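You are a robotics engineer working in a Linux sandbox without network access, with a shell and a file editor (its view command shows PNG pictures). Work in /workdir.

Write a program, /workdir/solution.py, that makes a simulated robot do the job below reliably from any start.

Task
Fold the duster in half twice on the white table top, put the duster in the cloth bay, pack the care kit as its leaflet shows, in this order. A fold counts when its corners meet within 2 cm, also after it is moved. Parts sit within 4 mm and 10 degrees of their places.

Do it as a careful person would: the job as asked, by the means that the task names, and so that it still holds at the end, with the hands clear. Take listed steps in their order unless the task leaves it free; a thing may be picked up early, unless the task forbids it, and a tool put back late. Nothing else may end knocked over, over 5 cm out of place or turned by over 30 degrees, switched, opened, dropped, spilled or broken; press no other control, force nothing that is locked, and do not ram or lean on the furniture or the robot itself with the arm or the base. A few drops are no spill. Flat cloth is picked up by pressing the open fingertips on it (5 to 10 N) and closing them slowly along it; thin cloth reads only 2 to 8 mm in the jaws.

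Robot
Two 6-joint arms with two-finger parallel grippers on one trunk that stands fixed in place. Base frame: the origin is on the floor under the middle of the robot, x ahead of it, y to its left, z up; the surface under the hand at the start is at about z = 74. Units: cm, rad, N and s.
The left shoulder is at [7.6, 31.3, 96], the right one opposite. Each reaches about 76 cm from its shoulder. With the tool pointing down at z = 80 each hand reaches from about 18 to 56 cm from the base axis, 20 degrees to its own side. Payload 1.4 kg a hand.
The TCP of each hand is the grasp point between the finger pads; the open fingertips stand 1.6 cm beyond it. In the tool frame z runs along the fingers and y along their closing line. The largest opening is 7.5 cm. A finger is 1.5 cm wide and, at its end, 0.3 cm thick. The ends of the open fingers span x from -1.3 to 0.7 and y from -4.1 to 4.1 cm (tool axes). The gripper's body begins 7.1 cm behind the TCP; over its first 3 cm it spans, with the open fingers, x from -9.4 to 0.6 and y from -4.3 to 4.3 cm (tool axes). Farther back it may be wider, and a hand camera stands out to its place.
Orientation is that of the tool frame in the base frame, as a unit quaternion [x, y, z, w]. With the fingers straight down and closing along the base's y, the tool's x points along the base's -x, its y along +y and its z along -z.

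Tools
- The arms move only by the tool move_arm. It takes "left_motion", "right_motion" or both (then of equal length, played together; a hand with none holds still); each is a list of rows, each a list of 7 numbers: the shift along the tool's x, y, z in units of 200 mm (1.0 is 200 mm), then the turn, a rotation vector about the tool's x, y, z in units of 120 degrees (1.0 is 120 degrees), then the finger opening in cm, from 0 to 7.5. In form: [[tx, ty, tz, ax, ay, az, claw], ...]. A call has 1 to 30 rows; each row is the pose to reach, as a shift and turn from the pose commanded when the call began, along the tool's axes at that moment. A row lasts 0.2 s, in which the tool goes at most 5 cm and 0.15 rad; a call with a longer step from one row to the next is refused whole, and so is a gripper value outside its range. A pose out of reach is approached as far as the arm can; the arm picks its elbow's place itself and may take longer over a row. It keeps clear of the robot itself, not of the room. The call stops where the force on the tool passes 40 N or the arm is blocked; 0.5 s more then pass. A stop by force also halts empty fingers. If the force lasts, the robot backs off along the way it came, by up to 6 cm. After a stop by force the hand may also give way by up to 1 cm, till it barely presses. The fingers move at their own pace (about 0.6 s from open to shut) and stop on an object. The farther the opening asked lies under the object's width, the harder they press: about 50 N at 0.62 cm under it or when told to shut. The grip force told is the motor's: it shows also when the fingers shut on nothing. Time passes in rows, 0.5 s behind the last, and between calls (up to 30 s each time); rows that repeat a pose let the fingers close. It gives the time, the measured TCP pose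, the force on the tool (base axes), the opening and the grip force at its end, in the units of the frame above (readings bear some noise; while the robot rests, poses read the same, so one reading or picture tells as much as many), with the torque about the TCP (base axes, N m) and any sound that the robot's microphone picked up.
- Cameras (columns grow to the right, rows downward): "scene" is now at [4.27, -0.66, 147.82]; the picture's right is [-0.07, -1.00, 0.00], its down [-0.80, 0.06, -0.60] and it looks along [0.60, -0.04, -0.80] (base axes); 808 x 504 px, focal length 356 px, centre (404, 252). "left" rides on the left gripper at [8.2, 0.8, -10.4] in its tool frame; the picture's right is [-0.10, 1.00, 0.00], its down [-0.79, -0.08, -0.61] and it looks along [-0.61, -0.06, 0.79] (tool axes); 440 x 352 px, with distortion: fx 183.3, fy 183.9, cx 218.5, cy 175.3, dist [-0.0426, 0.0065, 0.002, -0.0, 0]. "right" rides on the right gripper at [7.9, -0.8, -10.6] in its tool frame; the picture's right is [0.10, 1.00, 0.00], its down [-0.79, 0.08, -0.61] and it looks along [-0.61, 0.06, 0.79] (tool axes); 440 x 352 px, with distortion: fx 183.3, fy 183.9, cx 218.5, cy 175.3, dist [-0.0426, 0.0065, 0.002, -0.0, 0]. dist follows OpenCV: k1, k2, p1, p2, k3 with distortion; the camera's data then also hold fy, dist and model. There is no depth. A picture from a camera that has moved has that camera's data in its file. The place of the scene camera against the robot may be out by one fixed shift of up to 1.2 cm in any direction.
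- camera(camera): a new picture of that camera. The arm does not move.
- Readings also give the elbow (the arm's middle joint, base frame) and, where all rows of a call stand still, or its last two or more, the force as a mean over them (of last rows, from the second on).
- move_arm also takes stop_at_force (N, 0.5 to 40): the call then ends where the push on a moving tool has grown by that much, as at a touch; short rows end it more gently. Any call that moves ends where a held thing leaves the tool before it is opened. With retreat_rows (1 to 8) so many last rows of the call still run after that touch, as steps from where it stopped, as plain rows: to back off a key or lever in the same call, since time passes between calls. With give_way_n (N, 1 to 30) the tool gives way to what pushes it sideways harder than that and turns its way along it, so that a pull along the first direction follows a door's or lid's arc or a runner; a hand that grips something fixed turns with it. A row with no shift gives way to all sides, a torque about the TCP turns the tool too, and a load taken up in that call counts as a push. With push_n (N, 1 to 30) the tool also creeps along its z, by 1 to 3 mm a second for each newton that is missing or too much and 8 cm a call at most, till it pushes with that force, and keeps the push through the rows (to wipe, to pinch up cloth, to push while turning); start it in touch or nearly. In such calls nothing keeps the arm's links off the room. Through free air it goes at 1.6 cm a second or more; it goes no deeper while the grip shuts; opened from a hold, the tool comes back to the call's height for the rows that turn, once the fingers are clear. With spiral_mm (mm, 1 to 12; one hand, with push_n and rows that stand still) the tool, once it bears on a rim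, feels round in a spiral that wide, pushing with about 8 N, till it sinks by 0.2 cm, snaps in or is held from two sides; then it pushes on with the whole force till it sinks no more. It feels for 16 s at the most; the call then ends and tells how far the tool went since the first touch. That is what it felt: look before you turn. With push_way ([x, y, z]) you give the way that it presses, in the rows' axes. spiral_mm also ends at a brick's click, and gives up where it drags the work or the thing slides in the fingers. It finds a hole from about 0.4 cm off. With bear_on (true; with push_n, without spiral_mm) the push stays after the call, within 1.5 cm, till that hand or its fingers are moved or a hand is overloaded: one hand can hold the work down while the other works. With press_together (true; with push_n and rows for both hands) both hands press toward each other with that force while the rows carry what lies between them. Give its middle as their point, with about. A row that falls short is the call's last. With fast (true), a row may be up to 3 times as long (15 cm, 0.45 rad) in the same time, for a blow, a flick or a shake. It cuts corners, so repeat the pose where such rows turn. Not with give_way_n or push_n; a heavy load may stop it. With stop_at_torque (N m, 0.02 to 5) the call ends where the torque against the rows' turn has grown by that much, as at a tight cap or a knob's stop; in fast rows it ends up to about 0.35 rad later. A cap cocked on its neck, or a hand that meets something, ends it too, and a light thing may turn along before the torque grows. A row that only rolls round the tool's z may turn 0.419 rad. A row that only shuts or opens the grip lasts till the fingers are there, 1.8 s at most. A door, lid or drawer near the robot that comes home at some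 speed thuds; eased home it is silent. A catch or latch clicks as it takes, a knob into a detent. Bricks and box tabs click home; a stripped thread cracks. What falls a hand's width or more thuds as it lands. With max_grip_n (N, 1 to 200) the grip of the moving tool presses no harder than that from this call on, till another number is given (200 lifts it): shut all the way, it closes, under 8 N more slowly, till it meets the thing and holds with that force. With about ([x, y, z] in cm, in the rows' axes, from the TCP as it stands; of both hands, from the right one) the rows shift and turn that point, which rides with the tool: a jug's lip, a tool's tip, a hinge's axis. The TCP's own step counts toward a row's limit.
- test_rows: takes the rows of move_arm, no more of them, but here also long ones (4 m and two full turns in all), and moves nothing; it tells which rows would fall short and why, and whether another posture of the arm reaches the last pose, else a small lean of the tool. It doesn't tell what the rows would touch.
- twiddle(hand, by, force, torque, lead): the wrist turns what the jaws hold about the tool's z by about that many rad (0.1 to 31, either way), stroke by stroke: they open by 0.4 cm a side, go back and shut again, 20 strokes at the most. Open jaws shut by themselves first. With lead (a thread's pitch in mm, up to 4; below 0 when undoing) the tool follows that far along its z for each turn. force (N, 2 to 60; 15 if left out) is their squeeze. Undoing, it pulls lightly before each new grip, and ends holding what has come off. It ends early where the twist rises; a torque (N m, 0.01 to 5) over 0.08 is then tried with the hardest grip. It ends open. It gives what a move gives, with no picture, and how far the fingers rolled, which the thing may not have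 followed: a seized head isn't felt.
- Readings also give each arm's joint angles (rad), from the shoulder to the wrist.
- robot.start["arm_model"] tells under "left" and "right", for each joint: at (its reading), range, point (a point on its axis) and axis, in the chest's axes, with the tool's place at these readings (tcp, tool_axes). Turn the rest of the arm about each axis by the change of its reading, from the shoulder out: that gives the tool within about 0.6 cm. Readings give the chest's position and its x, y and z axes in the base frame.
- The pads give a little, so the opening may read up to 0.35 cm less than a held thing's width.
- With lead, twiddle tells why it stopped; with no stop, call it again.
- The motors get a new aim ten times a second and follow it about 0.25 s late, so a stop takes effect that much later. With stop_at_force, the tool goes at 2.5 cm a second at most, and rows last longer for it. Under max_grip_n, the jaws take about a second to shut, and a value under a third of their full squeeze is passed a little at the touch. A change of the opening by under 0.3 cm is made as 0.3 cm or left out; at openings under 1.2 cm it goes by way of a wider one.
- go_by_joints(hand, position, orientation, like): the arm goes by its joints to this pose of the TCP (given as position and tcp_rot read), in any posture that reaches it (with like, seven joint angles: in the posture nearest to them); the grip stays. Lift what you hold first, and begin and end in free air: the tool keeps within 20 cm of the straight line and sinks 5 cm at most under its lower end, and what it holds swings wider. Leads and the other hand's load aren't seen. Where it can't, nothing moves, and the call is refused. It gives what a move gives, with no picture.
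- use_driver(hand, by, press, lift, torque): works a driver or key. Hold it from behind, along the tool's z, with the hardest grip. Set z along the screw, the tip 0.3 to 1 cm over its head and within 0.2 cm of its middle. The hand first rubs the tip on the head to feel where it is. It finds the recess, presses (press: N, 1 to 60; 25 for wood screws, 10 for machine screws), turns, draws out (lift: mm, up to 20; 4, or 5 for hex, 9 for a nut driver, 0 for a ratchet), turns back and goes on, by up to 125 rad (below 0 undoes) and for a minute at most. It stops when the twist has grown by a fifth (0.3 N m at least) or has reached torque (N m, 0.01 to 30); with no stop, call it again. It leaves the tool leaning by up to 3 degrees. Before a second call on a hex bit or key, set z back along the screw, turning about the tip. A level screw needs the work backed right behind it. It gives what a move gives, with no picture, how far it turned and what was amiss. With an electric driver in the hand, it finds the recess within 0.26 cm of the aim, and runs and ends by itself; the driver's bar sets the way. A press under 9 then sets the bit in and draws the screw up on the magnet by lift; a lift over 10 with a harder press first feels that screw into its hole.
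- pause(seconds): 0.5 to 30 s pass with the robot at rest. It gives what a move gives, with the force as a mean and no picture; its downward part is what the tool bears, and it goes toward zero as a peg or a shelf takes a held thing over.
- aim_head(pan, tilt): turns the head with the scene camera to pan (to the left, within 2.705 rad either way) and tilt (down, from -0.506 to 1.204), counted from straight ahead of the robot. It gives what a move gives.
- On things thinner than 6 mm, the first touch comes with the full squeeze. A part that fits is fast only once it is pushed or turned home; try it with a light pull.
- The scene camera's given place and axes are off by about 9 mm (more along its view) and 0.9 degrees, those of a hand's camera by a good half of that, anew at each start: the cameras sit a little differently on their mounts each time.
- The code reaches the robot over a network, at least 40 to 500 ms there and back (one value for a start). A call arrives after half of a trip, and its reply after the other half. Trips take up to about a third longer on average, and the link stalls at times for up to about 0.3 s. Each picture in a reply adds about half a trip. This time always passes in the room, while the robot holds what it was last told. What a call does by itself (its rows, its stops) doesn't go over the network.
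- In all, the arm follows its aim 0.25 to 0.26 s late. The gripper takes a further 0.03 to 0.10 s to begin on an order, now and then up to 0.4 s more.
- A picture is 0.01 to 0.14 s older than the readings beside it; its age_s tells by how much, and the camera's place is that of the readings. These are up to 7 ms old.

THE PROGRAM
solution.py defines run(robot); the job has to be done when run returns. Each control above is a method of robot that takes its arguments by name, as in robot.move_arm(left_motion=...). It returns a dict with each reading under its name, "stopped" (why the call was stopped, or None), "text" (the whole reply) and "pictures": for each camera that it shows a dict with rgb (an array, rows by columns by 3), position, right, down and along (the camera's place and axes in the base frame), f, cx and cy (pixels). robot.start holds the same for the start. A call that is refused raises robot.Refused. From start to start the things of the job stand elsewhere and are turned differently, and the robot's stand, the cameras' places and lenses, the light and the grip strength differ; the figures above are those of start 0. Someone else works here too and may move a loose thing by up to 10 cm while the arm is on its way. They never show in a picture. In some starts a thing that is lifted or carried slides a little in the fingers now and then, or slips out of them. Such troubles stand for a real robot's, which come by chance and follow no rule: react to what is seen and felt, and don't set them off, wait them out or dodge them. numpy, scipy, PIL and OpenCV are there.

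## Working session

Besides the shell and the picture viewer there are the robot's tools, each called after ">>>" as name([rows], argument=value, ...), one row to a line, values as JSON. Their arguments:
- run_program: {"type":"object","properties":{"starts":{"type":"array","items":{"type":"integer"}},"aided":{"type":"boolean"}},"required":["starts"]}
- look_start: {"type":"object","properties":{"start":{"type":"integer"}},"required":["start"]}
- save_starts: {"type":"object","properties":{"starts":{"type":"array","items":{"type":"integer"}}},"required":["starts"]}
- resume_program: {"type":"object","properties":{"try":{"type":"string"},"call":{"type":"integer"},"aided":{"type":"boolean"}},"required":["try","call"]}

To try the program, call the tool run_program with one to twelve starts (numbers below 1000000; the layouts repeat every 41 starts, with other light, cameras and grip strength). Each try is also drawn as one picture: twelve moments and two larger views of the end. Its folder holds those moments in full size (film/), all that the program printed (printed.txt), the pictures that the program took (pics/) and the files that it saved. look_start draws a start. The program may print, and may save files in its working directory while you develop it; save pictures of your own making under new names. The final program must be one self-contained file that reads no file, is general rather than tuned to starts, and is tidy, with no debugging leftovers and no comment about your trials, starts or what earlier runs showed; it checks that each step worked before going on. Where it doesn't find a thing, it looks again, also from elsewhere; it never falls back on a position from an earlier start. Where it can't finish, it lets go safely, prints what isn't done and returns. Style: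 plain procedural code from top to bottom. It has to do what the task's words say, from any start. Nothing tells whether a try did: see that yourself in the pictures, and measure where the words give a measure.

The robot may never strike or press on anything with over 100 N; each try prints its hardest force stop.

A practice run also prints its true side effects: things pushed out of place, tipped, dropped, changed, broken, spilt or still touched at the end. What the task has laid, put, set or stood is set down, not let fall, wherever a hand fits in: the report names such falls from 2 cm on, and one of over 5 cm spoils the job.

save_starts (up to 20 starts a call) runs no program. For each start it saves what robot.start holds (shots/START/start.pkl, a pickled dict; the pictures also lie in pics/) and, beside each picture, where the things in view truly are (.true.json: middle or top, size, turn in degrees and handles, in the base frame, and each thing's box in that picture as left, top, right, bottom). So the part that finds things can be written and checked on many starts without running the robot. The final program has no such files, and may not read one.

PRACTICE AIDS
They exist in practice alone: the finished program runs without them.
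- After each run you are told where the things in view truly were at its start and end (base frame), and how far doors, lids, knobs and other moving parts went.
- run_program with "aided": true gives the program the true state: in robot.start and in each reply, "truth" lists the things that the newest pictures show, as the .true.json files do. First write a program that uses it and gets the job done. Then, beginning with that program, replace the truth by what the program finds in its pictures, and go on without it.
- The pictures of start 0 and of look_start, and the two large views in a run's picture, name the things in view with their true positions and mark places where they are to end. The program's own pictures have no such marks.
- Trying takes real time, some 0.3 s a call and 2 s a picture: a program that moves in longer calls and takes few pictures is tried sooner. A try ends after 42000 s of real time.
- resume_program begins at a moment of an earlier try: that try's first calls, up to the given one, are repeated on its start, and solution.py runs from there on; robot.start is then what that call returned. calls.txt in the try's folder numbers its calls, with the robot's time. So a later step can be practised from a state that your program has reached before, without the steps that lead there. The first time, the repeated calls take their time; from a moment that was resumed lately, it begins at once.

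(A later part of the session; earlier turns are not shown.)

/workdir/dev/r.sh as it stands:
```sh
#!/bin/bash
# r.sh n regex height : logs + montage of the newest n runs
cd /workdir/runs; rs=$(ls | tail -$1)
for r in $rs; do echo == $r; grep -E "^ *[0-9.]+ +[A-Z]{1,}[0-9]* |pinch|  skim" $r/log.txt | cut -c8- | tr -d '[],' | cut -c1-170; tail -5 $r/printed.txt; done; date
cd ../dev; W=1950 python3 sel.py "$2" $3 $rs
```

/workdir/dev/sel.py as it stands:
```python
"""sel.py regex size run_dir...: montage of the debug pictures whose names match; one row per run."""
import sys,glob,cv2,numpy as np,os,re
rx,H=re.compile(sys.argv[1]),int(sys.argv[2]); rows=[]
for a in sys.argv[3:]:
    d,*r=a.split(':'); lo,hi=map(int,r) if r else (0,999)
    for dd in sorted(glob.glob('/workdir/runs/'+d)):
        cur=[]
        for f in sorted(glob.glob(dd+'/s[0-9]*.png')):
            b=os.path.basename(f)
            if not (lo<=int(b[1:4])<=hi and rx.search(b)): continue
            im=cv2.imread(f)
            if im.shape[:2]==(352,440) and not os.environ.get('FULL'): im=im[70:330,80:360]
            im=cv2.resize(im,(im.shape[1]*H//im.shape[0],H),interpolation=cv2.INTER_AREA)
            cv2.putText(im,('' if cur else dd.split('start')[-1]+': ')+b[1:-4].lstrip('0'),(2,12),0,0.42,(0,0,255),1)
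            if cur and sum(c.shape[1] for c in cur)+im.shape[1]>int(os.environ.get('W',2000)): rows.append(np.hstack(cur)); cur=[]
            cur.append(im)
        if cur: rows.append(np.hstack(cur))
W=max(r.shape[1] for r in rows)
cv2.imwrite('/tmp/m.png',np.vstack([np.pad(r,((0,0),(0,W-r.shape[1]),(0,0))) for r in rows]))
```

>>> resume_program(try="082_start7", call=421, aided=true)

```text
start 7: the program ran to its end; ended at 533 s after 32 calls; force stops 0; side effects: none; picture: runs/116_start7/film.png
truly, at the start (base frame, cm): duster middle [38.2, -7.2, 76.0], its own corners [[35.4, -12.6, 74.1], [43.7, -16.1, 74.1], [33.9, -11.5, 77.5], [33.6, 4.1, 74.1]], 21% lying open; white table top top [46.0, -7.0, 74.0], turned -90.0 degrees; cloth bay top [39.5, -39.5, 74.4], turned -90.0 degrees; worktop oil bottle middle [22.2, 23.3, 79.6], turned 63.0 degrees; green beeswax tin middle [23.9, 35.4, 76.3], turned 66.0 degrees; touch up pot middle [40.4, 30.3, 76.9], turned -177.0 degrees; cork block middle [49.1, 24.3, 77.7], turned 154.0 degrees; brown filler stick middle [41.5, 24.4, 77.0], turned 149.0 degrees; white filler stick middle [53.2, 8.3, 77.0], turned -5.0 degrees; black filler stick middle [36.1, 15.5, 77.0], turned 90.0 degrees; yellow filler stick middle [22.9, 12.4, 77.0], turned -117.0 degrees; care kit caddy middle [33.1, -39.5, 75.7], turned -90.0 degrees; care kit leaflet middle [66.0, -35.8, 87.3], turned -98.0 degrees
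truly, at the end (base frame, cm): duster middle [36.9, -12.7, 74.4], its own corners [[44.2, -14.9, 74.3], [45.9, -19.3, 74.7], [45.8, -18.8, 74.6], [42.1, -13.2, 74.3]], 30% lying open; white table top top [46.0, -7.0, 74.0], turned -90.0 degrees; cloth bay top [42.8, -47.4, 74.4], turned -93.0 degrees; worktop oil bottle middle [35.8, 39.2, 79.6], turned 126.0 degrees; green beeswax tin middle [23.9, 35.4, 76.3], turned 66.0 degrees; touch up pot middle [40.4, 30.3, 76.9], turned -177.0 degrees; cork block middle [51.1, 28.6, 75.3], turned 156.0 degrees; brown filler stick middle [41.5, 24.4, 77.0], turned 149.0 degrees; white filler stick middle [45.7, 37.2, 77.0], turned -79.0 degrees; black filler stick middle [27.8, 45.4, 77.0], turned 126.0 degrees; yellow filler stick middle [31.9, 27.1, 77.0], turned -95.0 degrees; care kit caddy middle [36.4, -47.1, 75.7], turned -93.0 degrees; folded shorts middle [31.0, 73.8, 76.4], turned -89.0 degrees; folded shorts middle [30.4, 72.9, 74.8], turned -91.0 degrees
```

>>> resume_program(try="082_start7", call=421, aided=true)

```text
start 7: the program ran to its end; ended at 530 s after 33 calls; force stops 0; side effects: none; picture: runs/117_start7/film.png
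truly, at the start (base frame, cm): duster middle [38.2, -7.2, 76.0], its own corners [[35.4, -12.6, 74.1], [43.7, -16.1, 74.1], [33.9, -11.5, 77.5], [33.6, 4.1, 74.1]], 21% lying open; white table top top [46.0, -7.0, 74.0], turned -90.0 degrees; cloth bay top [39.5, -39.5, 74.4], turned -90.0 degrees; worktop oil bottle middle [22.2, 23.3, 79.6], turned 63.0 degrees; green beeswax tin middle [23.9, 35.4, 76.3], turned 66.0 degrees; touch up pot middle [40.4, 30.3, 76.9], turned -177.0 degrees; cork block middle [49.1, 24.3, 77.7], turned 154.0 degrees; brown filler stick middle [41.5, 24.4, 77.0], turned 149.0 degrees; white filler stick middle [53.2, 8.3, 77.0], turned -5.0 degrees; black filler stick middle [36.1, 15.5, 77.0], turned 90.0 degrees; yellow filler stick middle [22.9, 12.4, 77.0], turned -117.0 degrees; care kit caddy middle [33.1, -39.5, 75.7], turned -90.0 degrees; care kit leaflet middle [66.0, -35.8, 87.3], turned -98.0 degrees
truly, at the end (base frame, cm): duster middle [37.4, -12.4, 74.7], its own corners [[41.1, -8.1, 76.4], [44.9, -19.4, 74.7], [44.8, -18.9, 74.7], [39.2, -10.1, 77.6]], 26% lying open; white table top top [46.0, -7.0, 74.0], turned -90.0 degrees; cloth bay top [42.8, -47.4, 74.4], turned -93.0 degrees; worktop oil bottle middle [35.8, 39.2, 79.6], turned 126.0 degrees; green beeswax tin middle [23.9, 35.4, 76.3], turned 66.0 degrees; touch up pot middle [40.4, 30.3, 76.9], turned -177.0 degrees; cork block middle [51.1, 28.6, 75.3], turned 156.0 degrees; brown filler stick middle [41.5, 24.4, 77.0], turned 149.0 degrees; white filler stick middle [45.7, 37.2, 77.0], turned -79.0 degrees; black filler stick middle [27.8, 45.4, 77.0], turned 126.0 degrees; yellow filler stick middle [31.9, 27.1, 77.0], turned -95.0 degrees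; care kit caddy middle [36.4, -47.1, 75.7], turned -93.0 degrees; folded shorts middle [31.0, 73.8, 76.4], turned -89.0 degrees; folded shorts middle [30.4, 72.9, 74.8], turned -91.0 degrees
```

```bash
/workdir/dev/r.sh 4 'got|_a[0-9]|down|side|skim|end' 200
```

```text
== 114_start7
   pinch right 32.57  7.18 down -0.38 -0.79  0.12 got 0.42 0.77 0.16 gap 0.17 54.2 (0 array(12.7  0.4))
GOT 14.4 14.4 0.7 14.8 14.4 0.8 -14.0 14.2 0.3 -13.9 14.4 0.4 R -11.5 1.9 1.6 0.17
A1 14.3 14.4 0.7 14.8 14.5 0.8 -12.2 9.9 1.9 -11.7 9.0 3.1 R -3.3 1.9 7.2 0.17
A2 14.3 14.5 0.7 14.8 14.5 0.7 -5.9 11.2 3.7 -5.1 10.2 4.0 R 2.8 1.9 7.2 0.17
A3 14.3 14.6 0.7 14.7 14.6 0.7 -1.6 10.8 3.1 -0.6 10.1 3.8 R 7.9 2.0 5.4 0.17
A4 14.3 14.6 0.6 14.8 14.6 0.7 2.3 10.9 2.8 3.2 10.2 2.8 R 11.6 2.0 3.0 0.17
DOWN 14.4 14.4 0.6 14.9 14.4 0.7 5.0 12.0 4.2 5.8 11.3 3.9 R 12.9 2.2 1.6 0.17
SIDE (0.6 0.1 0.2) (-1.0 0.6 0.6) (-0.9 0.9 0.5) max 1.8
== 115_start7
   pinch right 33.77  7.03 down -0.37 -0.77  0.12 got 0.45 0.69 0.23 gap 0.17 45.6 (0 array(11.4  0.5))
GOT 14.4 14.4 0.7 14.9 14.4 0.8 -14.1 14.2 0.5 -13.9 14.4 0.5 R -12.4 4.3 1.9 0.17
A1 13.9 15.0 0.7 14.4 15.1 0.8 -10.0 12.1 5.0 -9.4 10.7 5.3 R -3.2 3.1 7.2 0.17
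A2 13.8 15.1 0.7 14.3 15.2 0.8 4.4 9.9 0.3 5.0 9.6 0.2 R 2.8 3.1 7.1 0.17
A3 13.7 15.1 0.7 14.3 15.3 0.8 8.0 11.6 0.2 8.6 11.6 0.2 R 8.0 3.3 5.4 0.17
A4 13.5 15.6 0.6 14.1 15.7 0.8 9.3 12.6 0.3 9.5 12.6 0.3 R 11.8 3.2 2.9 0.17
DOWN 14.4 14.4 0.6 15.0 14.5 0.8 10.6 12.1 0.3 10.0 12.0 0.3 R 13.0 3.0 1.4 0.17
SIDE (0.6 0.1 0.7) (-3.8 -2.1 0.3) (-4.4 -2.3 0.3) max 5.6
== 116_start7
   pinch right 33.27  7.06 down -0.4  -0.76  0.11 got 0.54 0.79 0.48 gap 0.17 50.8 (0 array(12.   0.6))
GOT 14.4 14.4 0.7 14.8 14.4 0.8 -14.1 14.0 0.3 -13.9 14.4 0.4 R -12.4 3.5 2.0 0.17
A1 14.1 14.8 0.7 14.6 14.8 0.8 -5.5 13.0 1.7 -5.6 12.8 1.7 R -3.3 2.6 6.2 0.17
A2 14.1 14.9 0.7 14.5 14.9 0.8 3.6 11.5 0.2 2.7 12.0 0.2 R 2.7 2.6 6.2 0.17
A3 13.9 15.2 0.6 14.4 15.3 0.8 6.8 12.3 0.3 5.1 12.0 0.3 R 7.8 2.9 4.9 0.17
A4 13.8 15.7 0.6 14.3 15.7 0.7 10.2 13.4 0.3 8.2 11.8 0.2 R 11.7 2.8 2.9 0.17
DOWN 14.3 14.5 0.6 14.8 14.6 0.7 10.5 12.8 0.3 8.7 10.8 0.2 R 12.9 2.5 1.6 0.17
SIDE (0.5 0.1 0.7) (-3.9 -1.6 0.3) (-5.6 -3.7 0.3) max 7.2
== 117_start7
   pinch right 33.27  7.06 down -0.36 -0.79  0.11 got 0.5  0.84 0.18 gap 0.17 60.2 (0 array(11.8  0.3))
GOT 14.4 14.4 0.7 14.9 14.4 0.8 -14.4 14.9 0.5 -14.1 14.4 1.0 R -12.5 3.5 1.6 0.17
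A1 13.9 14.7 0.7 14.4 14.8 0.8 -11.9 9.0 1.0 -10.8 7.5 3.6 R -3.3 2.5 8.3 0.17
A2 13.9 14.7 0.6 14.4 14.8 0.7 -4.2 10.5 0.9 -3.7 9.8 3.4 R 2.7 2.6 8.2 0.17
A3 13.9 14.7 0.7 14.4 14.8 0.7 -1.5 10.0 2.5 -0.0 9.0 3.5 R 7.8 2.6 6.2 0.17
A4 13.9 14.7 0.7 14.4 14.8 0.7 2.0 10.1 3.2 3.6 8.7 2.8 R 11.6 2.7 3.0 0.17
DOWN 14.4 14.4 0.6 14.9 14.5 0.7 3.5 10.7 2.4 5.7 8.8 3.9 R 12.9 2.7 1.6 0.17
SIDE (0.5 0.1 0.7) (-10.8 -3.7 2.4) (-8.8 -5.6 3.6) max 12.0
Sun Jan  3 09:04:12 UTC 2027
```

View /tmp/m.png

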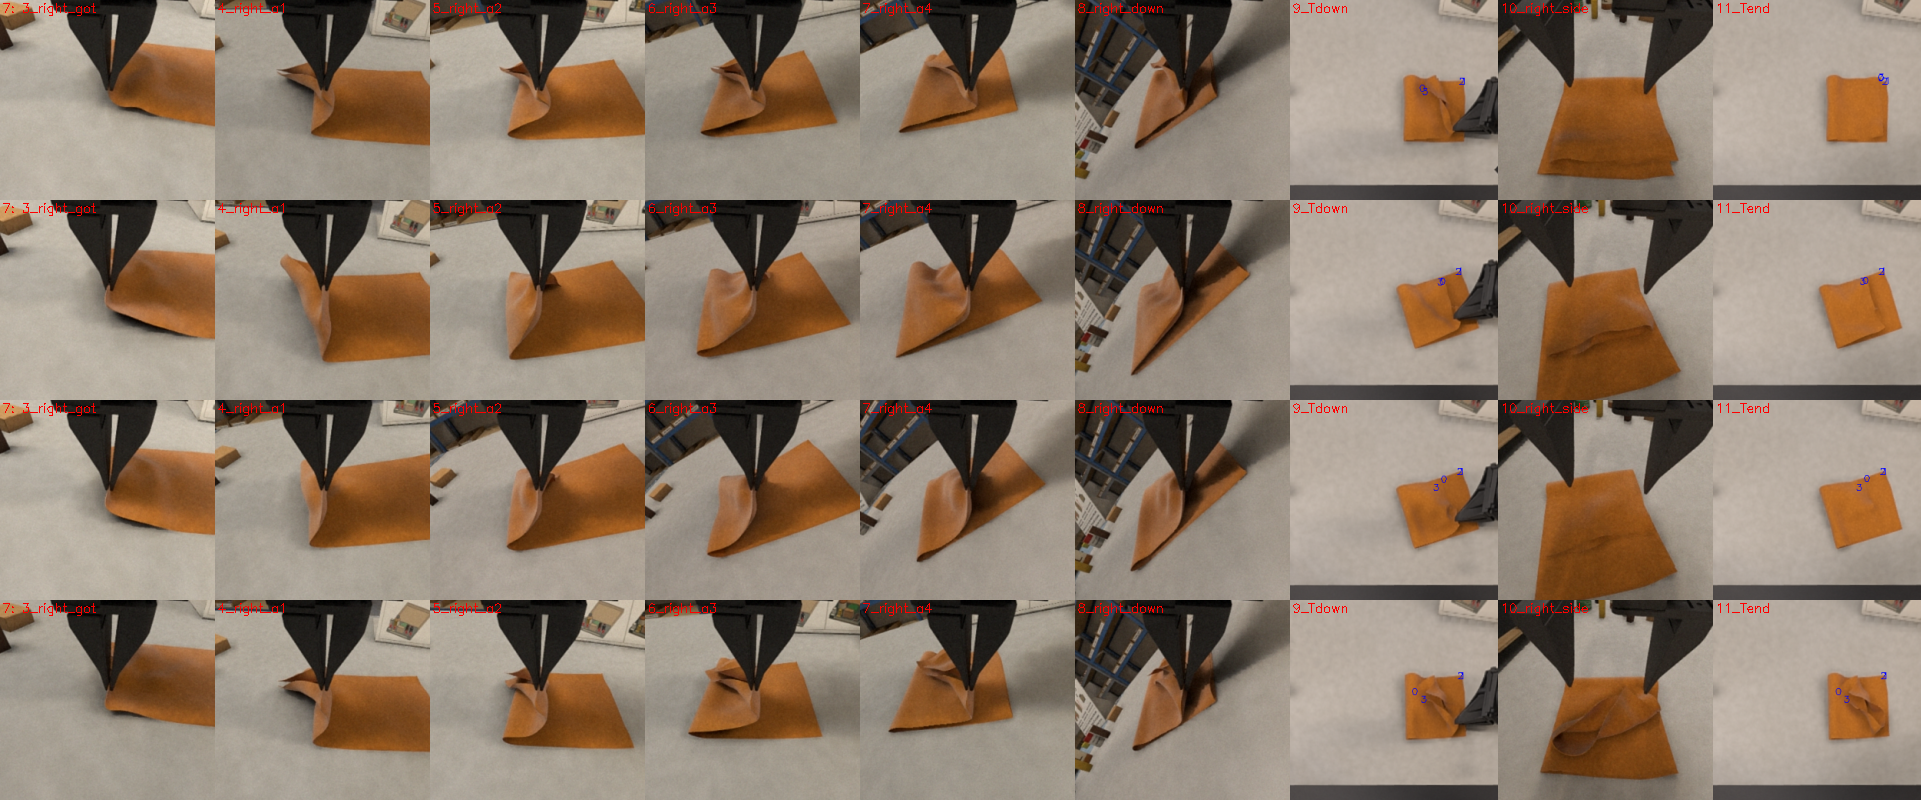

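```bash
cd /workdir/dev; ls; wc -l a_core.py b_cal.py c_see.py d_parts.py e_cloth.py m0.py l0.py u0.py n9.py; cat mk.sh
```

```text
a_core.py
a_core_v7.py
b_cal.py
c_see.py
cl0.py
cl1.py
cl2.py
core0.py
core1.py
crop.py
d_parts.py
dbg0.py
dbg1.py
dbg2.py
dbg3.py
dz.py
e1.py
e10.py
e11.py
e2.py
e3.py
e4.py
e5.py
e6.py
e7.py
e8.py
e9.py
e_cloth.py
e_cloth_old.py
e_cloth_v2.py
e_cloth_v3.py
e_cloth_v4.py
e_cloth_v5.py
e_cloth_v6.py
e_cloth_v7.py
e_cloth_v8.py
e_cloth_v9.py
ed.py
f1.py
f2.py
g0.py
g1.py
g2.py
g3.py
g4.py
g5.py
h0.py
h1.py
h2.py
h3.py
h4.py
i0.py
j0.py
j1.py
j2.py
j3.py
j4.py
j5.py
j6.py
j7.py
j8.py
j9.py
k1.py
k10.py
k11.py
k12.py
k2.py
k3.py
k4.py
k5.py
k6.py
k7.py
k8.py
k9.py
l0.py
l1.py
last.sh
lg.sh
m0.py
m1.py
m16.py
m2.py
m3.py
mk.sh
mm.py
mock.py
multi.py
n1.py
n2.py
n3.py
n4.py
n5.py
n6.py
n7.py
n8.py
n9.py
p1.py
p10.py
p11.py
p12.py
p2.py
p3.py
p4.py
p5.py
p6.py
p7.py
p8.py
p9.py
q0.py
q1.py
q2.py
r.sh
s2.py
s3.py
sel.py
show.py
st.py
sum.sh
t10.py
t11.py
t2.py
t3.py
t4.py
t5.py
t6.py
t7.py
t8.py
t9.py
t_ik.py
tops.py
u0.py
vis0.py
zoom.py
zz.py
   399 a_core.py
   155 b_cal.py
   304 c_see.py
   668 d_parts.py
   843 e_cloth.py
    43 m0.py
    13 l0.py
    46 u0.py
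    27 n9.py
  2498 total
#!/bin/bash
cd /workdir/dev; cat a_core.py b_cal.py c_see.py d_parts.py e_cloth.py dbg2.py dbg3.py "$@" > ../solution.py; python3 -m pyflakes ../solution.py 2>/dev/null | grep -v redefinition | head; python3 -c "import ast;ast.parse(open('../solution.py').read())"
```

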